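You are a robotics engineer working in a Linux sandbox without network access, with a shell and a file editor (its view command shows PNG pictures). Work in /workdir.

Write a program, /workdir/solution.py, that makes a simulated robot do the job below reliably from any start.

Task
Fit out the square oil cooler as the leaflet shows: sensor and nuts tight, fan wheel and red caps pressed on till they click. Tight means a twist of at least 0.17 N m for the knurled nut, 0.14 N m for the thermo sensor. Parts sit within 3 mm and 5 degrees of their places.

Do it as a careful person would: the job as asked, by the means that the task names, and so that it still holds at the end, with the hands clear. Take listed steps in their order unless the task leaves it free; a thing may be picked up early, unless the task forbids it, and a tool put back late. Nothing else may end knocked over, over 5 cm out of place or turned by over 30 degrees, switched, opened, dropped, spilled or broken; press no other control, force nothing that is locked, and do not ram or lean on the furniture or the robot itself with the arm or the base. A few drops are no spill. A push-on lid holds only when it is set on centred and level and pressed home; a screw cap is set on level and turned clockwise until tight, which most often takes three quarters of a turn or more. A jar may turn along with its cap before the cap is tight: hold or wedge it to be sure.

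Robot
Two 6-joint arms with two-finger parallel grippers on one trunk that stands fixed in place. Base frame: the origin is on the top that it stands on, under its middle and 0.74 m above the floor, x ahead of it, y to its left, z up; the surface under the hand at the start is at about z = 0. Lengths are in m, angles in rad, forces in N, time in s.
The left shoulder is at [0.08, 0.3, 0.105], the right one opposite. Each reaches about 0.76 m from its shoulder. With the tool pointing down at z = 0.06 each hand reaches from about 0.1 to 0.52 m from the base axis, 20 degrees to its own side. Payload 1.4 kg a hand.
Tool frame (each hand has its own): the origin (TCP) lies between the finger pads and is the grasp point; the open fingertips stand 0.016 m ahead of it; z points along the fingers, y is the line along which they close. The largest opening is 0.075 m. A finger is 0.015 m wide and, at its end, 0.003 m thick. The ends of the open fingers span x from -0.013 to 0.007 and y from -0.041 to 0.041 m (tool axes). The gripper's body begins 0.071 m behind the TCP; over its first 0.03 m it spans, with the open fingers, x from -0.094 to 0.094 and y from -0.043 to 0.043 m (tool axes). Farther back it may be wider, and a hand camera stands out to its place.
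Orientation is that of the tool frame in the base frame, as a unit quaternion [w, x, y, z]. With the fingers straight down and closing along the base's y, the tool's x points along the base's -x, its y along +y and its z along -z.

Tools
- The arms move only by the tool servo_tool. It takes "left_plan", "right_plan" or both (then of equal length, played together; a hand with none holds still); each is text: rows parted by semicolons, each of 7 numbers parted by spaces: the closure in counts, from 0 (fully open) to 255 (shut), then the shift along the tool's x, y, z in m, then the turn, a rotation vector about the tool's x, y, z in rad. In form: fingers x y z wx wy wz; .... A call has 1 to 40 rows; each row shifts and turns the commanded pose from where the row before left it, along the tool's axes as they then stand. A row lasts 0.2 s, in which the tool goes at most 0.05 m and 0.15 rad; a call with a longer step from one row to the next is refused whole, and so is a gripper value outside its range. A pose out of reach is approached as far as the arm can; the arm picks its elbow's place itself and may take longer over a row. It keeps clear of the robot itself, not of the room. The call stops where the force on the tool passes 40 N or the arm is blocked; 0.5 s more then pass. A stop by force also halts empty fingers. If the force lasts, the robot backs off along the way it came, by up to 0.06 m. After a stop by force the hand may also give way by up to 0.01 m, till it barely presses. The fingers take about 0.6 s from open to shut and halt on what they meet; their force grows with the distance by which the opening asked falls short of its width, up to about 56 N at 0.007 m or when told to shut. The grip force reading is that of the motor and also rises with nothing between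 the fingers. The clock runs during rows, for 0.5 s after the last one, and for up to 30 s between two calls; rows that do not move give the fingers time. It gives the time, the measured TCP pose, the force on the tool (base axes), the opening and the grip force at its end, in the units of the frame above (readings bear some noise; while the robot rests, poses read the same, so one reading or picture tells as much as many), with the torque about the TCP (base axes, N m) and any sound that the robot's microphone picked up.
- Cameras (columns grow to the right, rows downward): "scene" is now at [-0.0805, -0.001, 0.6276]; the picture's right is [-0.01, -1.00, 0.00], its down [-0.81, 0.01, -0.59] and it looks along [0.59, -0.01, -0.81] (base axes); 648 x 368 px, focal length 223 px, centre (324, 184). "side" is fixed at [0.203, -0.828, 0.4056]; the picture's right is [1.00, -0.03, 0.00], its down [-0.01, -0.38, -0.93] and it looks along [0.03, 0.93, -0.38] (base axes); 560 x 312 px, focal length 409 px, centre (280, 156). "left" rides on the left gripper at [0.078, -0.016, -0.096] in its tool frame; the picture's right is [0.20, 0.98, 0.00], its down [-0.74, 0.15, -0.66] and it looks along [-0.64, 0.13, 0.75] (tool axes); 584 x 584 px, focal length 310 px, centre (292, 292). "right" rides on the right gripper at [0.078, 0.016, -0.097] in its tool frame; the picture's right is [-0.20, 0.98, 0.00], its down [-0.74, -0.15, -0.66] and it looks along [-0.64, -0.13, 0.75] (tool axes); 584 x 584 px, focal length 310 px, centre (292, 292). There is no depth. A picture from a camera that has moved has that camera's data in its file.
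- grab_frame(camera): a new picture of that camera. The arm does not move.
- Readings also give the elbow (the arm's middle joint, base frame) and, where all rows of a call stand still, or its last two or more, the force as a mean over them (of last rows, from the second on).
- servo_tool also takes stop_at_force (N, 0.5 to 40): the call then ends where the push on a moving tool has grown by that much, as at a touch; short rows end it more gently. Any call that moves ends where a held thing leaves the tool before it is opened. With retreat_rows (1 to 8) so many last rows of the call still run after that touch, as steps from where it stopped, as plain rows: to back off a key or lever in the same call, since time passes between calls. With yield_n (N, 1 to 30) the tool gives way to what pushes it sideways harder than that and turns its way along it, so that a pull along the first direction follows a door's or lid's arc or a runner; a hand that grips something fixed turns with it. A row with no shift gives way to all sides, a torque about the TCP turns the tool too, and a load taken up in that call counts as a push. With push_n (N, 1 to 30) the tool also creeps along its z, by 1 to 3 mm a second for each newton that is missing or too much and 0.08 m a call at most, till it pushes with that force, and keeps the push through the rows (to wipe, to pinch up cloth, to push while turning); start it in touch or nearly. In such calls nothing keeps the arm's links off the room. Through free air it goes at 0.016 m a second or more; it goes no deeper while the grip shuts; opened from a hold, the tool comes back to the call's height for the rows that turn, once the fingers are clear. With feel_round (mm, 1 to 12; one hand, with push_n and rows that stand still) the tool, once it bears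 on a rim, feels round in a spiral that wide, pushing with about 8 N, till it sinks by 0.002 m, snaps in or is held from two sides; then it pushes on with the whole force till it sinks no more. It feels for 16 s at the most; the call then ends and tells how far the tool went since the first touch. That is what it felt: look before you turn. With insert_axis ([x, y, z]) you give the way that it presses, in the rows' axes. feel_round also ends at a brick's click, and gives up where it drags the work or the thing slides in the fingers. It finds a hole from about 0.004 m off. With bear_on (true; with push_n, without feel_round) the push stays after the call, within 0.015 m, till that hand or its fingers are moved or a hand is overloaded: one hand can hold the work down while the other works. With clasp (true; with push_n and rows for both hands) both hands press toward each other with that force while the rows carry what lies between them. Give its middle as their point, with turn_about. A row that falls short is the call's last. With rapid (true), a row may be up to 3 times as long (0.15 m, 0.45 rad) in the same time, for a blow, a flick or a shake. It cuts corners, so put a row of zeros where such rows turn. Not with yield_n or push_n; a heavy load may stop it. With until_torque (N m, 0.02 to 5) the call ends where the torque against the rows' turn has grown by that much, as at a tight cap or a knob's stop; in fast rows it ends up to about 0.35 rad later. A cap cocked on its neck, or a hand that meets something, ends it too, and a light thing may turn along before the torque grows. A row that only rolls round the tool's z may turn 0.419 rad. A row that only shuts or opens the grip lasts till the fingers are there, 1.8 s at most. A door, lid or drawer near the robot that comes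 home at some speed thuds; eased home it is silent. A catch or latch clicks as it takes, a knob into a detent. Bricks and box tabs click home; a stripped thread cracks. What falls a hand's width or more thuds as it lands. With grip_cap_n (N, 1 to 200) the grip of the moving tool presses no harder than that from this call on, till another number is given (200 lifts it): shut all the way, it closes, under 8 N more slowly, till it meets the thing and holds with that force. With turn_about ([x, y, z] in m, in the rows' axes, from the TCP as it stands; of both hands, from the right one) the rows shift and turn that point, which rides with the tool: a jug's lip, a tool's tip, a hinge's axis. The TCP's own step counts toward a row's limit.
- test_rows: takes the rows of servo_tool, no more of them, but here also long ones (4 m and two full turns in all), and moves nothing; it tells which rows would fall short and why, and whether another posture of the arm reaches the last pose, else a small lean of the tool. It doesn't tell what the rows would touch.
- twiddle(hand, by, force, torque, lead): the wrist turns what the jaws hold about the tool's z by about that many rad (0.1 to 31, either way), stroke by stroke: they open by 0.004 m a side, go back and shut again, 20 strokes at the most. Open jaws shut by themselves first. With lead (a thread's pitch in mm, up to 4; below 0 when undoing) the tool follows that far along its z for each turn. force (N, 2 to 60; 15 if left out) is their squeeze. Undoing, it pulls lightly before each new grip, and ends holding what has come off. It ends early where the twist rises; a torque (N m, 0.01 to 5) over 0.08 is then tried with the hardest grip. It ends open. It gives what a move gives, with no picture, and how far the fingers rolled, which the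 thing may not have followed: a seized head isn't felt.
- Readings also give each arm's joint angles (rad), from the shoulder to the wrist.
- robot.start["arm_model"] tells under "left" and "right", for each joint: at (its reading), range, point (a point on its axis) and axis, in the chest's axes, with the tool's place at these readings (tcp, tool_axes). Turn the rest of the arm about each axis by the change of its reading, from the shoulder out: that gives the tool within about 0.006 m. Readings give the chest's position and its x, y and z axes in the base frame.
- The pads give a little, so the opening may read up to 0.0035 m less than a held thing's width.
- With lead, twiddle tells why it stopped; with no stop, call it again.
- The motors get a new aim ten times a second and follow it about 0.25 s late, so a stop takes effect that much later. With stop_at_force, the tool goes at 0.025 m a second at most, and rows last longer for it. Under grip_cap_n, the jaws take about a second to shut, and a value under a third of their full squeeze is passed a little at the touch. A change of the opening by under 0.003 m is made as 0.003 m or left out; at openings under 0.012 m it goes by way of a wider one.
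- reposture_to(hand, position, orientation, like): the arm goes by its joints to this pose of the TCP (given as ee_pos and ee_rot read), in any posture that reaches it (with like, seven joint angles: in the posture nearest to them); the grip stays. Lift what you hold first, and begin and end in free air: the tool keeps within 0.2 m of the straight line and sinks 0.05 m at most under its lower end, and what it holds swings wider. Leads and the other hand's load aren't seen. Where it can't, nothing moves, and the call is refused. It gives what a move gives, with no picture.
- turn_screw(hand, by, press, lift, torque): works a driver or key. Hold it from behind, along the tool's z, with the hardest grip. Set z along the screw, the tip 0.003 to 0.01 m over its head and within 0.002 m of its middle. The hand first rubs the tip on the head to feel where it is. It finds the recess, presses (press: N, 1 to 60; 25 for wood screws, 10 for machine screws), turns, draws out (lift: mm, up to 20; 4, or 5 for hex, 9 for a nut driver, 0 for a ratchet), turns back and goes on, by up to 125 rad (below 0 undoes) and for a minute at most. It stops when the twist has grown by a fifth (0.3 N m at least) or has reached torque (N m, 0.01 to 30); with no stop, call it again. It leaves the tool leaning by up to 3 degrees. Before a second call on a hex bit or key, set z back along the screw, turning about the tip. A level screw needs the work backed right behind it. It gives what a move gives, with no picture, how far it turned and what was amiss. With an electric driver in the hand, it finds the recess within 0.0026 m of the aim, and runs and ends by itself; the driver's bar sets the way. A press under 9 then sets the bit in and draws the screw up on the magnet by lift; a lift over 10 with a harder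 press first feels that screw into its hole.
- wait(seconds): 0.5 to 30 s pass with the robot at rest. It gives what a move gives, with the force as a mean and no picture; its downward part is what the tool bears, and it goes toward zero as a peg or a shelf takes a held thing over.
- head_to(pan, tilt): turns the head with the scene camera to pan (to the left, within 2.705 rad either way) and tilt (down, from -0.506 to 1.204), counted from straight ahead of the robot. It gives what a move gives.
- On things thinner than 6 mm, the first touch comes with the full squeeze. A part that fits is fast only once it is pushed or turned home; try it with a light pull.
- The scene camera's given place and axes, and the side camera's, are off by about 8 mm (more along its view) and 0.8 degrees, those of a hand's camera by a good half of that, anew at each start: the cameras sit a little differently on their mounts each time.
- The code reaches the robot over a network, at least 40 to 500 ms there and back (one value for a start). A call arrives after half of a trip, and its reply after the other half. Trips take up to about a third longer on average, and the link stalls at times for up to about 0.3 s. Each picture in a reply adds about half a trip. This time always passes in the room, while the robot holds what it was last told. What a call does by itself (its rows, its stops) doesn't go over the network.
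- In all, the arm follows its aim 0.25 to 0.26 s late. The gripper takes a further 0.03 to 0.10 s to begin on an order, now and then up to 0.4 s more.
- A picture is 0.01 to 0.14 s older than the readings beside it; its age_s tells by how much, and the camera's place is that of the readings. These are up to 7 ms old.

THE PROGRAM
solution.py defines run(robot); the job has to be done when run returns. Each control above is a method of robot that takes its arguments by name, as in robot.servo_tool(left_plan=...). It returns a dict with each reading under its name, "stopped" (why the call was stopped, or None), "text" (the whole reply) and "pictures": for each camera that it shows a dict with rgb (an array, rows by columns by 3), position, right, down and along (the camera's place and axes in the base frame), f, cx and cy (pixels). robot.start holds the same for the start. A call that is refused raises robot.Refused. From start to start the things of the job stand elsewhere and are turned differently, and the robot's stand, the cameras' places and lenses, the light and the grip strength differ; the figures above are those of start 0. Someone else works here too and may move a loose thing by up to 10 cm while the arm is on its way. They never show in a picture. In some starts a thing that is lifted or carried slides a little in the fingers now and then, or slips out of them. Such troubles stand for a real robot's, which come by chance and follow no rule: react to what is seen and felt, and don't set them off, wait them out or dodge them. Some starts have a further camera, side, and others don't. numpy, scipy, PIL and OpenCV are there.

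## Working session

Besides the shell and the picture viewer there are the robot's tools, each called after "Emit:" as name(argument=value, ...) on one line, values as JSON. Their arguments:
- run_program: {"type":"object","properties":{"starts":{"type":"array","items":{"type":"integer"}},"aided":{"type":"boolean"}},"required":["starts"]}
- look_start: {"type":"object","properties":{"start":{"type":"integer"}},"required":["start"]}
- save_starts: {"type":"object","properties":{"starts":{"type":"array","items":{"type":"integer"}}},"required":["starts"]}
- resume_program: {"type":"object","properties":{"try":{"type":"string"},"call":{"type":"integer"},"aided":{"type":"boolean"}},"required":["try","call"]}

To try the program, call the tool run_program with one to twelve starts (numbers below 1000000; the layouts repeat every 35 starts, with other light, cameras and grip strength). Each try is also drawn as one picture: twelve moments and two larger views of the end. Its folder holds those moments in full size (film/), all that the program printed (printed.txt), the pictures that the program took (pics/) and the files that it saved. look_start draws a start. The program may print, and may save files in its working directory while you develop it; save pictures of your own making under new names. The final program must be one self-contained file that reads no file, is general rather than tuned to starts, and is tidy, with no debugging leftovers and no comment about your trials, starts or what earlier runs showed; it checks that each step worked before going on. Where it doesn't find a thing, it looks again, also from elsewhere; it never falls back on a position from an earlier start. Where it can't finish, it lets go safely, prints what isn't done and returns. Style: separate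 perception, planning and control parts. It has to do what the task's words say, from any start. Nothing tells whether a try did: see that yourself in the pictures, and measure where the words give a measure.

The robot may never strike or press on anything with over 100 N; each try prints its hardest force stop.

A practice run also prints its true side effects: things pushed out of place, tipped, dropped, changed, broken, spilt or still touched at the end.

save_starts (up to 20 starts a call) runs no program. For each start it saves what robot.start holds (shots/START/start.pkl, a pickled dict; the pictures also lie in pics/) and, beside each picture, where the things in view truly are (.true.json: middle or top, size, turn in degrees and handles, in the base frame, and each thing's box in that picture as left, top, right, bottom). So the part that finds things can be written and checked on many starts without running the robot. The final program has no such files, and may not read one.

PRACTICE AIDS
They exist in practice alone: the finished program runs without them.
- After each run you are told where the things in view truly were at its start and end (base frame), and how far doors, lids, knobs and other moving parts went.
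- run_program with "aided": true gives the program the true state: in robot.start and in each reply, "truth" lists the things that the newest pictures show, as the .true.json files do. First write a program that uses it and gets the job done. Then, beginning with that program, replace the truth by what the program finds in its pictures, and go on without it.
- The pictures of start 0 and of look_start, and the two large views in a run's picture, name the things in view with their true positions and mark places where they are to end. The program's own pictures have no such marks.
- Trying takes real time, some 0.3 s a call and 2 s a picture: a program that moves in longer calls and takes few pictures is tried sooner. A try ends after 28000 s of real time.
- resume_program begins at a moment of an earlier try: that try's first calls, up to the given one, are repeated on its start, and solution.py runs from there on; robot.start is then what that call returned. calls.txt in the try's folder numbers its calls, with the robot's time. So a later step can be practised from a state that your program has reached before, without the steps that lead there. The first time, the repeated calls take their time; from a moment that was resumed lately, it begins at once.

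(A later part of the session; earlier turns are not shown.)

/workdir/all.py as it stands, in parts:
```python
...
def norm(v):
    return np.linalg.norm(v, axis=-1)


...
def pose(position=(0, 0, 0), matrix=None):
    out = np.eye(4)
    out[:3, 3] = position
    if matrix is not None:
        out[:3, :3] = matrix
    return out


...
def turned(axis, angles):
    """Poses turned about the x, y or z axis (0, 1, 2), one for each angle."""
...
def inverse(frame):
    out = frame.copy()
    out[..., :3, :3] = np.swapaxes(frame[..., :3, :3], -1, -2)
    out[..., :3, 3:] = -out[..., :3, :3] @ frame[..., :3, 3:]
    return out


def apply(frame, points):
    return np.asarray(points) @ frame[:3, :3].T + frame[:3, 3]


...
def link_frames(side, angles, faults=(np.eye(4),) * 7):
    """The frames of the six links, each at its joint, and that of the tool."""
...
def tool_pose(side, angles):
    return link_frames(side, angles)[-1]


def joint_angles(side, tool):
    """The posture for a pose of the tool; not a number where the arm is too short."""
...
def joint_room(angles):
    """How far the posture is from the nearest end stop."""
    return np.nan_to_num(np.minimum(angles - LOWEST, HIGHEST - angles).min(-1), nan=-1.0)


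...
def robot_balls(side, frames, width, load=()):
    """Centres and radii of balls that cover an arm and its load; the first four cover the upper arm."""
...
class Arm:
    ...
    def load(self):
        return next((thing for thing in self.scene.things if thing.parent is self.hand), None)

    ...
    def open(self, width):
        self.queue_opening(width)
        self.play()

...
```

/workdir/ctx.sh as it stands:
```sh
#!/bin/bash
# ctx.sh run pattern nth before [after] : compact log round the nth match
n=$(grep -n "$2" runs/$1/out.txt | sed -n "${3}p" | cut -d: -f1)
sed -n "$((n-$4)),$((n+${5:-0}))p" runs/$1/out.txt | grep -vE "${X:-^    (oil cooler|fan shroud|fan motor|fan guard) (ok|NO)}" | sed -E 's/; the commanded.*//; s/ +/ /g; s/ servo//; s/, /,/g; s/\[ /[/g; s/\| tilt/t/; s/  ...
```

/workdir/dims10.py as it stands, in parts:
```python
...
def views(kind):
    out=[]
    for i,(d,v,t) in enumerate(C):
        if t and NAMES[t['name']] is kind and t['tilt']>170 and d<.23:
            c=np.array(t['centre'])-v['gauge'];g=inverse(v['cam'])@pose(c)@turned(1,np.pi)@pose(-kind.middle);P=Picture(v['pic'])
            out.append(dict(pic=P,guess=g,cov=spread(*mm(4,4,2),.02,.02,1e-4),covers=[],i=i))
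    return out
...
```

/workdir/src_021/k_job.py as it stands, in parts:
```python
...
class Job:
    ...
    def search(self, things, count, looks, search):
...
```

```bash
cd /workdir && W=200 ./ctx.sh 026_start20 "does not go on" 1 125 0 | grep -v "^ lag" | head -70
```

```text
 rubber spacer ok 0.71 1.00 sur 0.9 d[-0.5 0.1 -0.3] (386.2 -280.7 -0.0 t -0.0 0.0 yaw 0.0) true [387. -279.] z[0. 12.] tilt 0
 thermo sensor ok 0.82 0.69 sur 0.7 d[0.7 1.2 0.9] (317.5 -55.9 21.1 t 0.3 0.3 yaw -50.2) true [318. -57.] z[21. 56.] tilt 0
#23 r 4 p [311.1 -46.6 32.3] F [-1.2,-1.5,0.5] w 22.6 30.6  lag [0.3 0.5 -0.2]
#24 r 3 p [311. -46.1 27.2] F [-0.3,-0.1,2.5] w 22.6 30.7  lag [0.3 1. 2.2]
#25 r 1 p [310.9 -46.6 27.6] F [-1.6,-1.3,-0.1] w 22.6 30.4  lag [0.2 0.6 0.4]
#26 r 1 p [311.1 -46.6 27.6] F [-2.1,-2.1,-1.2] w 33.6 0.0 
#27 r 4 p [311.1 -48.4 61.9] F [-1.0,-0.8,-2.0] w 33.6 0.0 
#28 view 10 thermo sensor ok 0.85 1.00 sur 0.6 d[1.2 0.2 0.2] (316.7 -56.3 0.0 t 0.0 -0.0 yaw -49.8) true [316. -57.] z[0. 35.] tilt 0
TAKE thermo sensor (315.9 -55.3 -0.0 t 0.0 -0.0 yaw -49.7) real 105 cpu 18
PLAN left score 0.75 lean 5 seat [114. 40. 47.] cpu 0.6
#29 r 13 p [292.3 -301.3 275.9] F [1.7,0.4,0.1] w 33.6 0.0 
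#30 l 20 p [318.8 -52.9 77.3] F [-4.2,8.7,-3.0] w 38.9 0.1 
#31 view 11 thermo sensor ok 0.84 1.00 sur 1.0 d[-0.4 -3. 0.1] (315.8 -55.3 -0.0 t -0.0 -0.0 yaw -49.6) true [316. -57.] z[0. 35.] tilt 0
 port cap ok 0.92 0.46 sur 1.1 d[-0.5 0.8 -0.1] (451.9 9.9 -0.0 t -0.0 -0.0 yaw 0.0) true [451. 9.] z[0. 16.] tilt 0
 knurled nut ok 0.72 1.00 sur 1.1 d[-0. 0.3 -0.1] (444.1 -42.9 -0.0 t 0.0 0.0 yaw -0.0) true [444. -43.] z[0. 16.] tilt 0
#32 l 3 p [318.4 -54.9 57.4] F [2.9,-3.4,1.5] w 38.9 0.1  lag [-0.1 -1.5 -1.4]
#33 view 12 thermo sensor ok 0.83 1.00 sur 0.9 d[0.8 0. 0.3] (316.0 -55.7 -0.0 t -0.0 -0.0 yaw -49.7) true [316. -57.] z[0. 35.] tilt 0
 knurled nut ok 0.71 1.00 sur 1.3 d[-0.1 0.3 0.1] (444.1 -42.9 -0.0 t 0.0 0.0 yaw -0.0) true [444. -43.] z[0. 16.] tilt 0
#34 l 5 p [318. -53.7 32.8] F [0.1,1.4,-0.6] w 38.9 0.0  lag [-0.7 -0. -2.1]
#35 l 2 p [318.2 -54.7 30.7] F [1.9,-2.6,0.5] w 38.9 0.1  lag [-0.4 -1.1 -0.2]
#36 l 1 {G 30} p [318.3 -54.6 30.5] F [-1.2,2.1,0.5] w 22.6 30.5 
#37 l 5 p [318. -52. 73.] F [-1.3,1.7,-1.9] w 22.6 30.0 
PLAN left score 0.78 lean 5 seat [114. 40. 47.] cpu 0.0
#38 l 17 p [170. 215.5 107.1] F [1.6,-0.6,0.8] w 22.6 30.2 
#39 view 13 thermo sensor ok 0.82 0.77 sur 1.0 d[-0.3 -1. -0.4] (167.1 209.2 80.0 t -0.2 0.2 yaw -7.0) true [167. 210.] z[80. 116.] tilt 1
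#40 l 4 p [170.3 220. 92. ] F [0.7,-1.4,0.9] w 22.6 30.7  lag [-0. -0.4 -0.5]
#41 l 3 p [170.8 220. 88.4] F [-0.2,-1.9,1.3] w 22.6 30.1  lag [0.5 -0.3 0.9]
#42 view 14 thermo sensor ok 0.83 0.79 sur 0.7 d[-0. 0. -0.1] (168.6 213.6 61.1 t -0.2 -0.1 yaw -6.2) true [168. 214.] z[61. 97.] tilt 1
#43 l 3 p [170.1 220.3 85.2] F [0.8,-1.6,0.9] w 22.6 30.5  lag [0.4 -0.3 0.5]
#44 l 7 p [170.1 220.3 85.1] F [0.9,-2.4,0.3] w 22.6 30.9  lag [0.4 -0.3 8.9]
#45 l 17 p [172. 220.2 82.6] F [0.2,-1.3,-0.2] w 22.6 30.3 
#46 l 3 p [171.5 220.9 100.6] F [-0.9,0.5,-3.4] w 22.6 30.4  lag [1.8 0.3 7.8]
#47 l 3 p [171. 220.1 91.4] F [1.3,0.2,1.4] w 22.6 30.1  lag [2.2 -1.1 3.7]
#48 view 15 thermo sensor ok 0.84 0.79 sur 0.4 d[0. -0. -0.1] (169.4 214.2 63.9 t -0.1 0.2 yaw -6.2) true [169. 215.] z[64. 100.] tilt 1
#49 l 3 p [168.4 221.3 86.7] F [1.4,-1.0,1.4] w 22.6 30.3  lag [0.1 0.4 1.8]
#50 l 7 p [168.1 221.5 86. ] F [1.6,-0.1,1.3] w 22.6 30.5  lag [-0.2 0.7 9.6]
#51 l 17 p [168.6 219. 84.9] F [0.8,-1.6,-1.3] w 22.6 30.7 
#52 l 3 p [169.8 218.7 101.6] F [-0.2,-0.7,-2.2] w 22.6 30.3  lag [0.4 -1.5 8.7]
#53 l 3 p [170.9 218.5 92.4] F [0.1,-0.6,1.0] w 22.6 31.1  lag [0.6 -1. 4.5]
#54 view 16 thermo sensor ok 0.78 0.79 sur 0.5 d[-0.1 -0.1 0.1] (168.6 212.0 65.2 t -0.1 0.4 yaw -6.6) true [168. 213.] z[65. 101.] tilt 1
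#55 l 3 p [170.5 220.2 86.4] F [0.8,1.0,-0.2] w 22.6 30.6  lag [-0.1 0.2 1.8]
#56 l 7 p [170.9 220.8 84.1] F [0.4,0.2,0.6] w 22.6 30.4  lag [0.3 0.8 7.9]
#57 l 17 p [171.6 218.6 82.9] F [0.3,-0.3,0.1] w 22.6 30.9 
#58 l 3 p [171.4 218.8 100.3] F [-1.1,0.6,-1.7] w 22.6 30.9  lag [1.5 -1.8 7.6]
#59 l 4 p [168.9 221.8 91.7] F [0.8,-1.9,0.1] w 22.6 30.6  lag [1.1 -0.3 4. ]
#60 view 17 thermo sensor ok 0.81 0.79 sur 0.2 d[0. 0. -0.] (166.5 215.6 64.3 t -0.1 -0.1 yaw -6.4) true [166. 216.] z[64. 100.] tilt 1
#61 l 3 p [168. 222.5 87.2] F [0.8,-2.6,0.6] w 22.6 30.4  lag [0.2 0.4 2.5]
#62 l 7 p [167.9 222.5 87.2] F [-0.1,-2.8,0.1] w 22.6 30.9  lag [0.1 0.4 11. ]
#63 l 17 p [168.9 220.6 85.4] F [0.4,-0.6,-1.2] w 22.6 30.3 
#64 l 3 p [170.6 219.3 102.1] F [-1.6,0.7,-2.6] w 22.6 30.3  lag [0.7 -1.3 9.3]
#65 l 4 p [171.3 221.6 91.6] F [0.6,-1.5,-0.2] w 22.6 30.1  lag [1. -0.3 3.8]
#66 view 18 thermo sensor ok 0.81 0.79 sur 0.2 d[0. 0. -0.1] (169.3 215.5 64.0 t 0.1 -0.3 yaw -6.4) true [169. 216.] z[64. 100.] tilt 1
#67 l 3 p [170.4 222. 86.8] F [1.6,-1.8,-0.1] w 22.6 30.8  lag [0.5 -0. 1.8]
#68 l 7 p [169.9 222. 85.3] F [1.4,-0.4,0.3] w 22.6 31.0  lag [-0. 0. 8.8]
#69 l 17 p [170.8 220.5 84.8] F [2.1,-1.7,-0.7] w 22.6 30.6 
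#70 l 3 p [170.4 219.3 103.7] F [0.8,0.8,-2.3] w 22.6 30.3  lag [0.9 -1.3 10.8]
#71 l 4 p [169.8 218.7 93.4] F [2.3,-0.5,0.8] w 22.6 30.4  lag [1.4 -1. 5.5]
#72 view 19 thermo sensor ok 0.79 0.79 sur 0.2 d[-0. -0.1 0.1] (168.0 212.4 66.2 t -0.3 0.5 yaw -6.0) true [168. 213.] z[66. 102.] tilt 2
#73 l 3 p [168.7 218.9 86.9] F [0.4,0.2,1.1] w 22.6 30.9  lag [0.4 -0.7 2.2]
#74 l 7 p [168.2 219.3 85.1] F [0.4,0.2,1.0] w 22.6 31.0  lag [-0.1 -0.3 8.9]
#75 l 17 p [169. 219.5 83. ] F [0.4,-0.3,-1.4] w 22.6 29.9 
#76 l 3 p [170.6 219.5 101.2] F [-1.7,0.5,-4.3] w 22.6 30.3  lag [1.1 -1. 8.5]
#77 l 4 p [172.6 218.6 92.2] F [0.7,0.1,1.0] w 22.6 30.9  lag [1.1 -0.4 4.4]
#78 view 20 thermo sensor ok 0.78 0.79 sur 0.3 d[0. 0. -0.1] (170.3 212.3 64.8 t 0.1 -0.1 yaw -6.6) true [170. 213.] z[65. 101.] tilt 1
#79 l 3 p [172.1 219.5 85.6] F [1.0,-1.5,-0.5] w 22.6 30.4  lag [0.4 0.1 0.8]
#80 l 7 p [172. 219.5 83.2] F [1.5,-2.0,0.0] w 22.6 30.1  lag [0.3 0.2 6.9]
#81 l 17 p [171.8 218.2 83.3] F [1.2,0.1,-0.3] w 22.6 29.9 
#82 l 3 p [169.9 220.6 100.3] F [0.4,-1.3,-1.7] w 22.6 30.7  lag [0.1 -0.2 7.5]
PRINT Setback: the thermo sensor does not go on.
```

```bash
cd /workdir && python3 - <<'E'
import pickle,numpy as np
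C=pickle.load(open('/workdir/runs/026_start20/calls.pkl','rb'))
for c in C:
    if c[0] in (43,44,45,46,62):
        t=[l for l in c[3]['text'].split('\n') if not l.startswith(('right','chest','head'))]
        print(c[0],c[1],str(c[2])[:500]);print(' | '.join(t),c[3]['stopped'])
E
W=200 ./ctx.sh 026_start20 "does not go on" 2 3 75 | grep -v "^ lag" | head -60
```

```text
43 servo_tool {'left_plan': '255 0.000645 -0.000311 0.001181 0.002541 -0.000829 0.001507; 255 0.000315 -0.000310 0.000923 0.002183 -0.000560 -0.000569; 255 0.000315 -0.000308 0.000922 0.002185 -0.000561 -0.000564'}
time: 75.0 | left_ee_pos: [0.1701, 0.2203, 0.0852] | left_ee_rot: [0.041, 0.321, 0.946, 0.0] | left_wrist_force: [0.8, -1.6, 0.9] | left_ft_torque: [0.04, 0.01, 0.03] | left_width: 0.0226 | left_grip_force: 30.5 | left_joint angles: [0.656, -0.433, 0.0, 2.309, 1.187, 1.597, 0.002] | left_elbow: [-0.0119, 0.3549, 0.3451] | left joints allow a turn about the tool's z of: [0.0, -2.269] None
44 servo_tool {'left_plan': '255 0.000413 -0.000041 0.001520 -0.000077 0.000747 -0.002957; 255 0.000122 -0.000046 0.001296 0.000001 0.000756 0.000011; 255 0.000125 -0.000047 0.001302 0.000001 0.000810 0.000012; 255 0.000128 -0.000047 0.001308 0.000001 0.000865 0.000014; 255 0.000131 -0.000047 0.001314 0.000001 0.000920 0.000016; 255 0.000134 -0.000047 0.001320 0.000000 0.000976 0.000018; 255 0.000138 -0.000047 0.001326 0.000000 0.001032 0.000019'}
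time: 77.0 | left_ee_pos: [0.1701, 0.2203, 0.0851] | left_ee_rot: [0.041, 0.32, 0.947, 0.0] | left_wrist_force: [0.9, -2.4, 0.3] | left_ft_torque: [0.03, 0.02, 0.01] | left_width: 0.0226 | left_grip_force: 30.9 | left_joint angles: [0.656, -0.433, 0.0, 2.309, 1.187, 1.597, 0.002] | left_elbow: [-0.0119, 0.3549, 0.3451] | left joints allow a turn about the tool's z of: [0.0, -2.269] None
45 servo_tool {'left_plan': '255 -0.000549 0.000612 0.000023 0.000710 0.001076 0.000694; 255 0.001465 -0.000231 -0.000576 -0.000018 -0.002129 -0.000094; 255 0.000381 -0.001767 -0.000360 -0.000167 -0.001638 -0.000645; 255 -0.001297 -0.000560 0.000070 -0.000636 -0.000167 -0.002377; 255 -0.001916 0.000224 0.000135 0.000003 0.000671 0.000063; 255 -0.000514 0.001794 0.000063 0.000169 0.001352 0.000655; 255 -0.000051 0.000884 0.000039 0.001118 0.000429 0.002375; 255 0.002309 0.000181 -0.000166 0.000279 0.000066 -0.
time: 81.0 | left_ee_pos: [0.172, 0.2202, 0.0826] | left_ee_rot: [0.039, 0.318, 0.947, 0.0] | left_wrist_force: [0.2, -1.3, -0.2] | left_ft_torque: [0.02, -0.05, 0.04] | left_width: 0.0226 | left_grip_force: 30.3 | left_joint angles: [0.649, -0.419, 0.0, 2.313, 1.175, 1.595, 0.0] | left_elbow: [-0.01, 0.3531, 0.3461] | left joints allow a turn about the tool's z of: [0.0, -2.269] None
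46 servo_tool {'left_plan': '255 -0.001337 0.000248 -0.008379 0.000035 -0.006067 -0.000320; 255 -0.000412 0.000186 -0.005573 -0.000002 -0.000729 -0.000185; 255 -0.000395 0.000183 -0.005494 -0.000006 -0.000046 -0.000161'}
time: 82.2 | left_ee_pos: [0.1715, 0.2209, 0.1006] | left_ee_rot: [0.039, 0.319, 0.947, 0.001] | left_wrist_force: [-0.9, 0.5, -3.4] | left_ft_torque: [0.01, -0.06, -0.01] | left_width: 0.0226 | left_grip_force: 30.4 | left_joint angles: [0.649, -0.426, 0.0, 2.244, 1.25, 1.595, -0.002] | left_elbow: [-0.0109, 0.3542, 0.345] | left joints allow a turn about the tool's z of: [2.269, -2.269] None
62 servo_tool {'left_plan': '255 0.000193 -0.000311 0.002520 0.001677 0.000636 0.000106; 255 0.000128 -0.000057 0.001289 0.000007 0.000731 0.000017; 255 0.000131 -0.000057 0.001295 0.000007 0.000785 0.000019; 255 0.000134 -0.000057 0.001301 0.000006 0.000840 0.000021; 255 0.000137 -0.000057 0.001307 0.000006 0.000896 0.000023; 255 0.000141 -0.000057 0.001313 0.000005 0.000952 0.000026; 255 0.000144 -0.000058 0.001319 0.000005 0.001008 0.000028'}
time: 108.9 | left_ee_pos: [0.1679, 0.2225, 0.0872] | left_ee_rot: [0.044, 0.319, 0.947, 0.001] | left_wrist_force: [-0.1, -2.8, 0.1] | left_ft_torque: [0.0, 0.02, 0.03] | left_width: 0.0226 | left_grip_force: 30.9 | left_joint angles: [0.658, -0.45, 0.0, 2.311, 1.201, 1.602, 0.009] | left_elbow: [-0.015, 0.3581, 0.3431] | left joints allow a turn about the tool's z of: [0.0, -2.269] None
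#128 l 17 p [172.3 219.1 82.2] F [0.8,-1.2,-0.6] w 22.6 30.3 
#129 l 3 p [169.4 220.5 99.7] F [1.3,0.3,-2.0] w 22.6 30.6  lag [-0.4 -0.1 6.9]
PRINT Setback: the thermo sensor does not go on.
#130 l 2 p [170.2 220.7 117. ] F [-1.7,0.9,-2.8] w 22.6 30.4  lag [0.8 0.1 7.3]
#131 r 1 p [291.3 -301.7 277.7] F [0.8,-1.0,0.7] w 36.5 0.2 
PLAN left score 0.76 lean 6 RELAY [416. 293. -0.] cpu 0.5
#132 l 20 p [415.9 294. 50.7] F [-3.0,1.2,-1.9] w 22.6 30.0 
#133 view 29 fan wheel ok 0.74 0.83 sur 1.7 d[0.3 0.5 0.3] (513.3 432.5 -0.0 t 0.0 0.0 yaw -2.9) true [514. 435.] z[0. 24.] tilt 0
 port cap ok 0.89 0.92 sur 0.7 d[-0.3 0.1 0.1] (400.5 193.5 -0.0 t -0.0 -0.0 yaw -0.0) true [400. 193.] z[0. 16.] tilt 0
 thermo sensor ok 0.75 0.83 sur 3.2 d[-0.6 0.4 -1. ] (418.2 294.2 22.5 t -0.8 -0.3 yaw 30.1) true [417. 293.] z[21. 58.] tilt 3
#134 l 3 p [412.6 293.3 33.9] F [0.6,-0.5,1.1] w 22.6 30.4  lag [-1.3 0. 0.6]
#135 l 3 p [412.3 293.6 28.6] F [0.7,-0.4,3.9] w 22.6 30.1  lag [-1.5 0.3 2.8]
#136 l 1 p [411.3 293.3 29.3] F [0.4,0.4,0.1] w 22.6 30.2  lag [-2.5 0. 0.7]
#137 l 1 p [411.3 293. 29.2] F [-1.6,-0.8,0.4] w 33.6 0.1 
#138 l 4 p [413.3 292.7 60.4] F [-1.7,0.2,-2.0] w 33.6 0.1 
#139 view 30 thermo sensor ok 0.82 1.00 sur 0.5 d[0.1 -0.4 -0.2] (413.6 292.9 -0.0 t 0.0 0.0 yaw 30.5) true [413. 292.] z[0. 35.] tilt 0
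 port cap ok 0.90 1.00 sur 0.7 d[-0.2 0.1 0.1] (400.5 193.5 -0.0 t -0.0 -0.0 yaw -0.0) true [400. 193.] z[0. 16.] tilt 0
TAKE thermo sensor (413.4 293.0 -0.0 t 0.0 0.0 yaw 30.5) real 412 cpu 34
PLAN left score 0.77 lean 0 seat [114. 40. 47.] cpu 0.4
#140 l 3 p [411.4 292. 73.9] F [-2.2,0.7,-2.1] w 39.7 0.1 
#141 view 31 thermo sensor ok 0.82 1.00 sur 0.9 d[-1. -0.6 -0.3] (413.4 293.0 -0.0 t 0.0 0.0 yaw 30.2) true [413. 292.] z[0. 35.] tilt 0
 port cap ok 0.92 1.00 sur 0.7 d[-0.1 0. 0.1] (400.5 193.5 -0.0 t -0.0 -0.0 yaw -0.0) true [400. 193.] z[0. 16.] tilt 0
#142 l 3 p [412.5 291.5 57.5] F [0.7,0.1,0.6] w 39.7 0.0  lag [1.6 0.2 2. ]
#143 view 32 thermo sensor ok 0.82 1.00 sur 0.9 d[0.1 -0.7 0.1] (413.4 293.1 -0.0 t 0.0 0.0 yaw 30.2) true [413. 292.] z[0. 35.] tilt 0
 port cap ok 0.92 1.00 sur 0.7 d[-0.1 0.1 0. ] (400.5 193.5 -0.0 t -0.0 -0.0 yaw -0.0) true [400. 193.] z[0. 16.] tilt 0
#144 l 5 p [410.4 291. 32.9] F [-0.5,0.1,1.5] w 39.7 0.1  lag [-0.8 0. 1.8]
#145 l 2 p [411.6 291. 27.4] F [1.2,-0.6,1.3] w 39.7 0.1  lag [0.4 -0.2 0.1]
#146 l 1 {G 30} p [411. 290.9 25.2] F [0.6,1.0,0.9] w 22.6 30.9 
#147 l 5 p [410.3 291.9 68.6] F [1.8,0.2,-1.5] w 22.6 30.9 
PLAN left score 0.73 lean 0 seat [114. 40. 47.] cpu 0.0
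#148 l 20 p [171.2 216.7 103. ] F [1.6,-1.9,1.5] w 22.6 31.2 
#149 view 33 thermo sensor ok 0.73 0.78 sur 1.3 d[-0.7 -0.5 -0.6] (168.6 210.8 76.7 t 0.1 0.0 yaw -6.5) true [168. 211.] z[77. 113.] tilt 1
#150 l 3 p [169.1 219. 90.9] F [0.0,-2.0,0.3] w 22.6 31.3  lag [-0.8 -1.4 -0.7]
#151 l 3 p [170.2 219. 86.9] F [-0.2,-0.4,0.5] w 22.6 31.1  lag [0.3 -1.3 0.3]
#152 view 34 thermo sensor ok 0.80 0.78 sur 0.4 d[0.1 -0. 0. ] (168.3 212.8 60.4 t -0.3 0.3 yaw -6.3) true [168. 213.] z[61. 97.] tilt 1
#153 l 3 p [169. 220.3 83.7] F [-0.3,-0.9,1.3] w 22.6 30.5  lag [-0.6 -0.4 -0.2]
#154 l 7 p [170. 219.9 77.2] F [-1.1,-0.5,4.6] w 22.6 30.8  lag [0.4 -0.7 1.8]
#155 l 1 p [169.8 219.9 77.2] F [0.4,-1.7,3.0] w 22.6 30.7  lag [0.2 -0.7 1.4]
LEAVE_ON_SEAT (-0.6 0.0 3.3 t -0.1 -0.0 yaw -109.8)
#156 l 1 p [169.7 220.2 77.4] F [-0.3,0.5,-0.6] w 22.6 30.5  lag [0.1 -0.4 0.2]
#157 l 1 p [169.6 220.3 77.4] F [0.1,-1.1,-0.9] w 33.6 0.0 
#158 l 4 p [169.3 221.5 110.9] F [-1.7,0.2,-2.3] w 33.6 0.2 
TAKE port cap (400.5 193.5 -0.0 t -0.0 -0.0 yaw -0.0) real 451 cpu 37
PLAN left score 0.76 lean 0 seat [114. -40. 52.] cpu 0.5
#159 l 20 p [401.2 191.2 57.7] F [-4.1,1.0,-0.3] w 41.5 0.2 
#160 view 35 port cap ok 0.93 1.00 sur 1.0 d[1.1 1.2 0.3] (400.5 193.5 -0.0 t -0.0 -0.0 yaw -0.0) true [400. 193.] z[0. 16.] tilt 0
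 rubber spacer ok 0.87 1.00 sur 0.7 d[-0.2 -0.3 0.8] (419.5 110.1 0.0 t -0.0 0.0 yaw -0.0) true [419. 110.] z[0. 12.] tilt 0
#161 l 3 p [399.9 193.3 37.2] F [2.9,-1.3,2.1] w 41.5 0.2  lag [0.6 -1.1 -0. ]
#162 view 36 port cap ok 0.91 1.00 sur 1.2 d[-0. 0.1 -0.5] (400.5 193.5 -0.0 t -0.0 -0.0 yaw -0.0) true [400. 193.] z[0. 16.] tilt 0
```

```bash
cd /workdir && cat src/a_kinematics.py && sed -n '/^class Hand/,/^class /p' src/e_belief.py && ls runs/*/calls.pkl | wc -l
```

```text
# ======================================================================================
# Kinematics: angles are swing, shoulder, elbow, wrist pitch, wrist yaw and roll, all zero
# with the upper arm upright and the hand stretched ahead. Arrays of postures are allowed.
# ======================================================================================

BASES = {"left": mm(60, 300, 105), "right": mm(60, -300, 105)}
LINKS = mm((20, 0, 0), (0, 0, 264), (245, 0, 60), (74, 0, 0), (0, 0, 0), (166.3, 0, -44))
AXES = (2, 1, 1, 1, 2, 0)
LOWEST = np.array([-2.5, -1.536, -1.25, -1.536, -1.536, -2.059])
HIGHEST = np.array([2.5, 2.059, 1.483, 1.536, 1.536, 2.059])
FINGERS_AHEAD = turned(1, np.pi / 2)
FINGERS_DOWN = turned(1, np.pi)


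def link_frames(side, angles, faults=(np.eye(4),) * 7):
    """The frames of the six links, each at its joint, and that of the tool."""
    frames, frame = [], pose(BASES[side])
    for index, (axis, link) in enumerate(zip(AXES, LINKS)):
        frames.append(frame @ faults[index] @ turned(axis, angles[..., index]))
        frame = frames[-1] @ pose(link)
    return frames + [frame @ faults[6] @ FINGERS_AHEAD]


def tool_pose(side, angles):
    return link_frames(side, angles)[-1]


def joint_angles(side, tool):
    """The posture for a pose of the tool; not a number where the arm is too short."""
    out, upper, fore, wrist = LINKS[:4, 0] + 1j * LINKS[:4, 2]
    hand = tool @ inverse(pose(LINKS[5]) @ FINGERS_AHEAD)
    place = hand[..., :3, 3] - BASES[side]
    swing = np.arctan2(place[..., 1], place[..., 0])
    hand = turned(2, -swing) @ hand
    dip = wrap(np.arctan2(-hand[..., 2, 0], hand[..., 0, 0]) - np.pi / 2) + np.pi / 2
    span = norm(place[..., :2]) + 1j * place[..., 2] - out - wrist * np.exp(-1j * dip)
    with np.errstate(invalid="ignore"):
        bend = np.arccos((abs(upper) ** 2 + abs(span) ** 2 - abs(fore) ** 2) / (2 * abs(upper * span)))
        shoulder = np.pi / 2 - np.angle(span) - bend
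        slant = -np.angle((span - upper * np.exp(-1j * shoulder)) / fore)
    return np.stack([swing, shoulder, slant - shoulder, dip - slant, np.arcsin(hand[..., 1, 0].clip(-1, 1)),
                     np.arctan2(-hand[..., 1, 2], hand[..., 1, 1])], -1)


def joint_room(angles):
    """How far the posture is from the nearest end stop."""
    return np.nan_to_num(np.minimum(angles - LOWEST, HIGHEST - angles).min(-1), nan=-1.0)


class Hand:
    """An arm's readings and their errors: a lasting fault at each joint, and a passing play."""
    USUAL_FAULTS = mm((0, 0, -2, 0, -15, 0), (0, 0, 0, 0, 12, 0), *[[0] * 6] * 5)
    FAULT_SIZES = mm((20, 15, 8, 5, 10, 8), (1.5, 1.5, 1.5, 3, 15, 3), (1.5, 1.5, 1.5, 8, 8, 8),
                     (1.5, 1.5, 1.5, 6, 65, 6), (1, 1, 1, 4, 4, 32), (1, 1, 1, 55, 8, 8), (1, 1, 1, 3, 3, 3))
    PLAY = spread(*mm(4, 3, 3, 4, 4, 6))
    MOUNTS = {"left": from_twist(mm(78.3, -16.35, -96.8, -599.4, -488.1, 1303.7)),
              "right": from_twist(mm(78.3, 16.35, -96.8, -515.0, -632.3, 1689.8))}

    def __init__(self, side, base, reply):
        self.side, self.belief = side, base.belief
        self.slot = self.belief.enrol(self, block_diag(self.PLAY, spread(*self.FAULT_SIZES.ravel())))
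        self.play, self.faults = np.zeros(6), [from_twist(fault) for fault in self.USUAL_FAULTS]
        self.camera = Link(self, self.MOUNTS[side], spread(*mm(3, 3, 5), *[0.3 * DEG] * 3))
        self.fingers = Link(self, np.eye(4), np.zeros((6, 6)))
        self.posture, self.force = np.zeros(6), np.zeros(3)
        self.refused = []       # postures at which the arm would go no farther
        self.note(reply)
        # In its home posture the tool's position, if not its attitude, is read nearly right.
        self.belief.learn(self.fingers, base, spread(1, 1, 1, 0, 0, 0) / (2 * MM) ** 2, np.zeros(6))

    def note(self, reply):
        def reading(name):
            return np.array(reply[f"{self.side}_{name}"], float)

        posture, force = self.posture, self.force
        self.read_pose = pose(reading("ee_pos"), Rotation.from_quat(np.roll(reading("ee_rot"), -1)).as_matrix())
        self.posture = joint_angles(self.side, self.read_pose)
        self.width, self.force = float(reading("width")), reading("wrist_force")
        self.unsettle(0.01 + norm(self.posture - posture) / 0.6 + (norm(self.force - force) / 15) ** 2)

    def unsettle(self, amount):
        kept = np.exp(-amount)
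        self.play *= kept
        self.belief.forget(slice(self.slot.start, self.slot.start + 6), (1 - kept ** 2) * self.PLAY, kept)
        self.frames = self.frames_at(self.posture)

    def frames_at(self, postures):
        return link_frames(self.side, postures + self.play, self.faults)

    def tool_at(self, postures):
        return self.frames_at(postures)[-1]

    def posture_for(self, tools):
        """The joint readings at which the tool truly has these poses."""
        postures = joint_angles(self.side, tools)
        for _ in range(3):
            postures = joint_angles(self.side, tools @ inverse(self.tool_at(postures)) @ tool_pose(self.side, postures))
        return postures

    def true_posture(self, postures):
        return joint_angles(self.side, self.tool_at(postures))

    def room(self, postures):
        return np.minimum(joint_room(postures), joint_room(self.true_posture(postures)))

    def frame(self):
        return self.frames[-1]

    def jacobian(self):
        joints = [adjoint(frame)[:, 3 + axis, None] for frame, axis in zip(self.frames, AXES)]
        seats = [frame @ turned(axis, -angle) for frame, axis, angle in zip(self.frames, AXES, self.posture + self.play)]
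        out = np.zeros((6, len(self.belief.covariance)))
        out[:, self.slot] = np.hstack(joints + [adjoint(frame) for frame in seats + self.frames[-1:]])
        return out

    def correct(self, change):
        self.play += change[:6]
        self.faults = [fault @ from_twist(twist) for fault, twist in zip(self.faults, change[6:].reshape(7, 6))]
        self.frames = self.frames_at(self.posture)


60
```

```bash
cd /workdir && cat > selfc.py <<'E'
from dev2 import *
import glob
D=[]
for f in sorted(glob.glob('runs/0[12]*/views.pkl')):
    if int(f[5:8])<16: continue
    try: V=pickle.load(open(f,'rb'))
    except Exception as e: continue
    for v in V:
        if 'reply' not in v or 'hands' not in v: continue
        h=v['name']
        if h not in BASES: continue
        r=v['reply'];m=re.search(h+r" joints allow a turn about the tool's z of: \[(.*?), (.*?)\]",r.get('text',''))
        D.append((f[5:-10],h,v['hands'][h][2],np.array(r[h+'_ee_pos']),np.array(r[h+'_ee_rot']),r['time']))
    del V
pickle.dump(D,open('selfc.pkl','wb'));print(len(D))
E
time python3 selfc.py
```

```text
7284
real	0m8.798s
user	0m5.329s
sys	0m3.063s
```

```bash
cd /workdir && cat > selfc2.py <<'E'
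from dev2 import *
import glob,collections
D=pickle.load(open('selfc.pkl','rb'));G=collections.defaultdict(list)
def rp(p,q): return pose(np.array(p),Rotation.from_quat(np.roll(q,-1)).as_matrix())
for run,h,F,p,q,t in D: G[run,h].append((t,joint_angles(h,rp(p,q)),joint_angles(h,F)))
O=[]
for f in sorted(glob.glob('runs/0[12]*/calls.pkl')):
    run=f[5:-10]
    C=pickle.load(open(f,'rb'))
    for c in C:
        r=c[3]
        if not isinstance(r,dict): continue
        for h in BASES:
            m=re.search(h+r" joints allow a turn about the tool's z of: \[(.*?), (.*?)\]",r.get('text',''))
            if not m or not G[run,h]: continue
            q=joint_angles(h,rp(r[h+'_ee_pos'],r[h+'_ee_rot']))
            if norm(np.array(r[h+'_ee_pos'])[:2]-BASES[h][:2])>.21: continue
            t,a,b=min(G[run,h],key=lambda g:norm(g[1]-q)+abs(g[0]-r['time'])/300)
            O.append((run,c[0],h,q,q+b-a,float(m[1]),float(m[2]),r[h+'_width']))
pickle.dump(O,open('selfc2.pkl','wb'));print(len(O))
E
time python3 selfc2.py; cat > selfc3.py <<'E'
from dev2 import *
O=pickle.load(open('selfc2.pkl','rb'));P=[]
for run,n,h,q,qt,a,b,w in O:
    T=tool_pose(h,qt)
    for lim,s in ((a,1),(b,-1)):
        pass
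    if run=='026_start20' and n in (43,46,154,158):
        print(n,a,b,np.round(q,2),np.round(qt,2))
        for ang in np.arange(-150,160,20)*DEG:
            qq=joint_angles(h,T@turned(2,ang));c,r=robot_balls(h,link_frames(h,qq),w)
            d=c-BASES[h]*[1,1,0]-mm(5,0,0);g=np.hypot(np.maximum(norm(d[:,:2])-.052,0),np.maximum(d[:,2]-.145,0))-r;g[:4]=1
            g2=(norm(c[12:,None]-c[:4])-r[12:,None]-r[:4]+.01)
            print('   %4.0f room %.2f base %.0f ball %d upper %.0f'%(ang/DEG,joint_room(qq),g.min()*1e3,g.argmin(),g2.min()*1e3),np.round(d[g.argmin()]*1e3))
E
python3 selfc3.py | head -36
```

```text
3828
43 0.0 -2.269 [-0.66 -0.43  0.74  1.19  0.03 -0.  ] [-0.66 -0.46  0.75  1.17  0.   -0.03]
   -150 room -0.35 base -7 ball 28 upper 34 [ 45.  -7. 133.]
   -130 room 0.09 base 4 ball 61 upper 50 [ 59.  -2. 159.]
   -110 room 0.25 base 23 ball 57 upper 70 [ 81. -16. 162.]
    -90 room 0.28 base 32 ball 49 upper 75 [ 76. -53. 163.]
    -70 room 0.32 base 38 ball 49 upper 77 [ 86. -48. 164.]
    -50 room 0.34 base 47 ball 49 upper 79 [ 97. -47. 165.]
    -30 room 0.35 base 36 ball 66 upper 48 [  7. -86. 181.]
    -10 room 0.36 base 21 ball 66 upper 20 [  9. -56. 180.]
     10 room 0.36 base 20 ball 66 upper 5 [ 22. -29. 179.]
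     30 room 0.36 base 20 ball 66 upper 13 [ 44.  -7. 179.]
     50 room 0.34 base 26 ball 66 upper 38 [ 71.   5. 181.]
     70 room 0.32 base 41 ball 46 upper 69 [ 62. -80. 164.]
     90 room 0.29 base 34 ball 46 upper 75 [ 64. -69. 163.]
    110 room 0.25 base 28 ball 50 upper 73 [ 50. -72. 163.]
    130 room 0.19 base 10 ball 58 upper 55 [ 10. -69. 159.]
    150 room -0.24 base -4 ball 45 upper 37 [ 10. -54. 133.]
46 2.269 -2.269 [-0.65 -0.43  0.67  1.25  0.03  0.  ] [-0.66 -0.45  0.69  1.23  0.   -0.03]
   -150 room -0.35 base -4 ball 27 upper 36 [ 51. -19. 148.]
   -130 room 0.10 base 16 ball 27 upper 51 [ 75.  -6. 149.]
   -110 room 0.19 base 30 ball 25 upper 71 [ 86. -41. 149.]
    -90 room 0.23 base 39 ball 24 upper 75 [ 84. -61. 144.]
    -70 room 0.26 base 43 ball 24 upper 78 [ 91. -57. 145.]
    -50 room 0.28 base 50 ball 24 upper 81 [100. -56. 145.]
    -30 room 0.29 base 48 ball 66 upper 50 [  9. -86. 196.]
    -10 room 0.30 base 36 ball 66 upper 23 [ 11. -56. 195.]
     10 room 0.30 base 35 ball 66 upper 8 [ 24. -29. 194.]
     30 room 0.30 base 36 ball 66 upper 17 [ 45.  -7. 195.]
     50 room 0.28 base 41 ball 66 upper 42 [ 72.   6. 196.]
     70 room 0.26 base 45 ball 41 upper 72 [ 74. -81. 145.]
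     90 room 0.23 base 40 ball 41 upper 75 [ 75. -72. 144.]
    110 room 0.20 base 34 ball 42 upper 73 [ 57. -81. 150.]
    130 room 0.16 base 22 ball 58 upper 55 [ 12. -68. 174.]
    150 room -0.25 base -2 ball 45 upper 37 [ 12. -54. 149.]
154 0.0 -2.269 [-0.66 -0.34  0.72  1.19  0.03 -0.01] [-0.66 -0.36  0.74  1.17  0.   -0.04]
   -150 room -0.40 base -7 ball 28 upper 36 [ 49. -10. 132.]
real	0m5.829s
user	0m5.748s
sys	0m0.122s
```

```bash
cd /workdir && cat > selfc3.py <<'E'
from dev2 import *
import collections
O=pickle.load(open('selfc2.pkl','rb'));P=[]
for run,n,h,q,qt,a,b,w in O:
    T=tool_pose(h,qt)
    for lim,s in ((a,1),(b,-1)):
        for bad in (0,1):
            qq=joint_angles(h,T@turned(2,lim+bad*s*10*DEG))
            if joint_room(joint_angles(h,T@turned(2,lim+s*10*DEG)))<.06: continue
            F=link_frames(h,qq);c,r=robot_balls(h,F,w)
            d=c-BASES[h]*[1,1,0]-mm(5,0,0);g=np.hypot(np.maximum(norm(d[:,:2])-.052,0),np.maximum(d[:,2]-.145,0))-r;g[:4]=1
            g2=(norm(c[12:,None]-c[:4])-r[12:,None]-r[:4]+.01).min(1)
            P.append((run,bad,g.min()*1e3,g.argmin(),g2.min()*1e3,12+g2.argmin(),apply(inverse(F[1]),c[66])*1e3))
G=collections.defaultdict(list)
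for p in P: G[p[0],('base',p[3]) if p[2]<p[4] else ('upper',p[5]),p[1]].append(p)
for k in sorted(G):
    x=np.array([[p[2],p[4],*p[6]] for p in G[k]]);i=np.argmax(x[:,:2].min(1)) if k[2] else np.argmin(x[:,:2].min(1))
    if len(x)>2: print(k[0],k[1][0],int(k[1][1]),'BAD' if k[2] else 'ok ',len(x),np.round(np.percentile(x[:,:2].min(1),[0,50,100])),np.round(x[i]))
E
python3 selfc3.py | head -70
```

```text
019_start0 base 61 ok  3 [27. 27. 28.] [  27.   80.  165. -122.  -38.]
019_start0 base 61 BAD 3 [14. 14. 14.] [  14.   69.  176. -111.  -52.]
019_start0 base 66 ok  8 [ 3. 17. 19.] [  3.  26.  58. -17.  35.]
019_start0 base 66 BAD 8 [ 2. 10. 18.] [18. 21. 65.  5. 51.]
019_start11 base 24 ok  3 [-9. -8. -8.] [ -9.  44.  29. -76.  32.]
019_start11 base 24 BAD 3 [-12. -12. -12.] [-12.  49.  32. -85.  37.]
019_start11 base 66 ok  3 [-8. -7. -7.] [ -8.  26.  19. -56.  32.]
019_start11 base 66 BAD 3 [-14. -14. -14.] [-14.  16.  16. -48.  39.]
019_start11 upper 66 ok  3 [-4. -4. -1.] [ 17.  -4.  42. -10.  96.]
019_start11 upper 66 BAD 3 [-4. -4. -3.] [ 13.  -3.  40.  -0. 104.]
019_start12 base 66 ok  3 [4. 4. 4.] [  4.  46.  59. -32.  11.]
019_start12 base 66 BAD 3 [-6. -6. -6.] [ -6.  37.  56. -15.  15.]
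019_start14 base 24 ok  5 [10. 16. 16.] [ 10.  77.  31. -98.   5.]
019_start14 base 24 BAD 5 [ 5. 10. 11.] [ 11.  76.  34. -98.   7.]
019_start14 base 66 ok  10 [-4. -3. 11.] [ -4.  34.  54. -25.  20.]
019_start14 base 66 BAD 10 [-14.  -6.  -2.] [ -2.   1.  23. -30.  46.]
019_start19 base 49 ok  3 [ 7. 10. 10.] [   7.   73.   64. -100.  -48.]
019_start19 base 49 BAD 3 [4. 6. 7.] [   7.   73.   64. -100.  -48.]
019_start19 base 66 ok  15 [ 2. 22. 26.] [  2.  58.  28. -55.  -9.]
019_start19 base 66 BAD 15 [-13.   9.  13.] [ 13.  67.  52.  18. -24.]
019_start27 base 66 ok  3 [-5. -5. -1.] [ -5.  22.  41. -34.  32.]
019_start27 base 66 BAD 3 [-5. -4. -4.] [ -4.  11.  37. -19.  36.]
019_start6 base 58 ok  9 [26. 28. 41.] [ 26.  91. 160. 144.  22.]
019_start6 base 58 BAD 9 [15. 17. 31.] [ 31.  88. 198. 140.  24.]
019_start6 base 66 ok  6 [ 8. 19. 27.] [  8.  38.  66. -28.  29.]
019_start6 base 66 BAD 6 [ 1. 10. 13.] [ 13.  62.  54. -45.  -7.]
019_start7 base 25 ok  3 [-7. -6. -5.] [  -7.   55.  104. -134.   13.]
019_start7 base 25 BAD 3 [-12. -10.  -9.] [  -9.   44.  128. -130.  -17.]
019_start7 base 66 ok  15 [ 3.  6. 22.] [  3.  22.  38. -50.  44.]
019_start7 base 66 BAD 15 [-10.  -6.   8.] [  8.  74.  42. -27. -33.]
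019_start8 base 25 ok  5 [3. 8. 8.] [   3.   55.  122. -130.   19.]
019_start8 base 25 BAD 8 [-3.  2.  2.] [   2.   55.  109. -130.    3.]
019_start8 base 66 ok  3 [-14. -13. -13.] [-14.  30.  41. -34.  20.]
019_start8 base 66 BAD 3 [-13. -13. -13.] [-13.  20.  38. -19.  23.]
019_start8 upper 66 ok  10 [-0.  3. 11.] [ 31.  -0.  42. -27.  74.]
019_start8 upper 66 BAD 10 [-9. -4. -1.] [40. -1. 47.  6. 92.]
019_start9 base 66 ok  3 [9. 9. 9.] [  9.  58.  39. -59.  -1.]
019_start9 base 66 BAD 3 [-6. -6. -6.] [ -6.  45.  34. -46.   5.]
020_start12 base 66 ok  3 [-1. -1. -1.] [ -1.  41.  57. -26.  13.]
020_start12 base 66 BAD 3 [-10. -10.  -9.] [-9. 34. 55. -9. 18.]
020_start14 base 24 ok  5 [ 7. 11. 12.] [  7.  74.  31. -99.   9.]
020_start14 base 24 BAD 5 [2. 5. 7.] [  7.  69.  36. -98.  17.]
020_start14 base 66 ok  10 [-4. -2. 11.] [ -4.  32.  19. -60.  28.]
020_start14 base 66 BAD 10 [-14.  -4.  -2.] [ -2.  -1.  21. -31.  48.]
020_start15 base 25 ok  5 [ 99.  99. 100.] [  99.  113.  211. -129.   80.]
020_start15 base 26 BAD 5 [92. 92. 93.] [  93.  104.  229. -125.   68.]
020_start17 base 66 ok  3 [-2. -2. -2.] [ -2.  27.  48. -35.  32.]
020_start17 base 66 BAD 3 [-2. -2. -1.] [ -1.  16.  45. -19.  35.]
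020_start21 base 58 ok  4 [75. 76. 78.] [ 75. 106. 188. 131.   8.]
020_start21 base 58 BAD 4 [62. 63. 65.] [ 65.  96. 210. 126.   6.]
020_start27 base 66 ok  3 [-5. -5. -4.] [ -5.  33.  43. -47.  26.]
020_start27 base 66 BAD 3 [-7. -7. -6.] [ -6.  21.  39. -32.  31.]
020_start6 base 66 ok  6 [ 8. 18. 27.] [  8.  38.  66. -28.  29.]
020_start6 base 66 BAD 6 [-0. 10. 13.] [ 13.  61.  56. -44.  -5.]
020_start8 base 25 ok  4 [ 3.  7. 10.] [   3.   52.  133. -129.    7.]
020_start8 base 25 BAD 6 [-1.  3.  4.] [   4.   56.  108. -131.    6.]
020_start8 base 66 ok  3 [-1. -1. -1.] [ -1.  19.  47. -20.  34.]
020_start8 base 66 BAD 3 [-0. -0. -0.] [-0. 12. 45. -4. 37.]
020_start8 upper 66 ok  9 [-2.  2.  8.] [ 30.  -2.  41. -25.  73.]
020_start8 upper 66 BAD 9 [-9. -4. -1.] [42. -1. 48.  7. 90.]
020_start9 base 66 ok  3 [1. 1. 1.] [  1.  26.  52. -31.  35.]
020_start9 base 66 BAD 3 [1. 1. 1.] [  1.  17.  49. -15.  37.]
024_start15 base 66 ok  3 [8. 9. 9.] [  8.  28.  60. -27.  39.]
024_start15 base 66 BAD 3 [6. 7. 7.] [  7.  20.  57. -10.  41.]
024_start17 base 66 ok  3 [-6. -6. -6.] [ -6.  33.  48. -38.  24.]
024_start17 base 66 BAD 3 [-8. -7. -7.] [ -7.  22.  44. -22.  27.]
024_start18 base 41 ok  16 [-4. 10. 16.] [ -4.  42.  55. 107.  76.]
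024_start18 base 41 BAD 10 [-4.  7. 11.] [11. 62. 52. 92. 38.]
024_start18 base 42 BAD 4 [-7. -2.  4.] [  4.  52.  79. 123.  46.]
024_start18 base 66 ok  9 [-0. 14. 16.] [ -0.  38.  47. -31.  12.]Exception ignored on flushing sys.stdout:
BrokenPipeError: [Errno 32] Broken pipe
```

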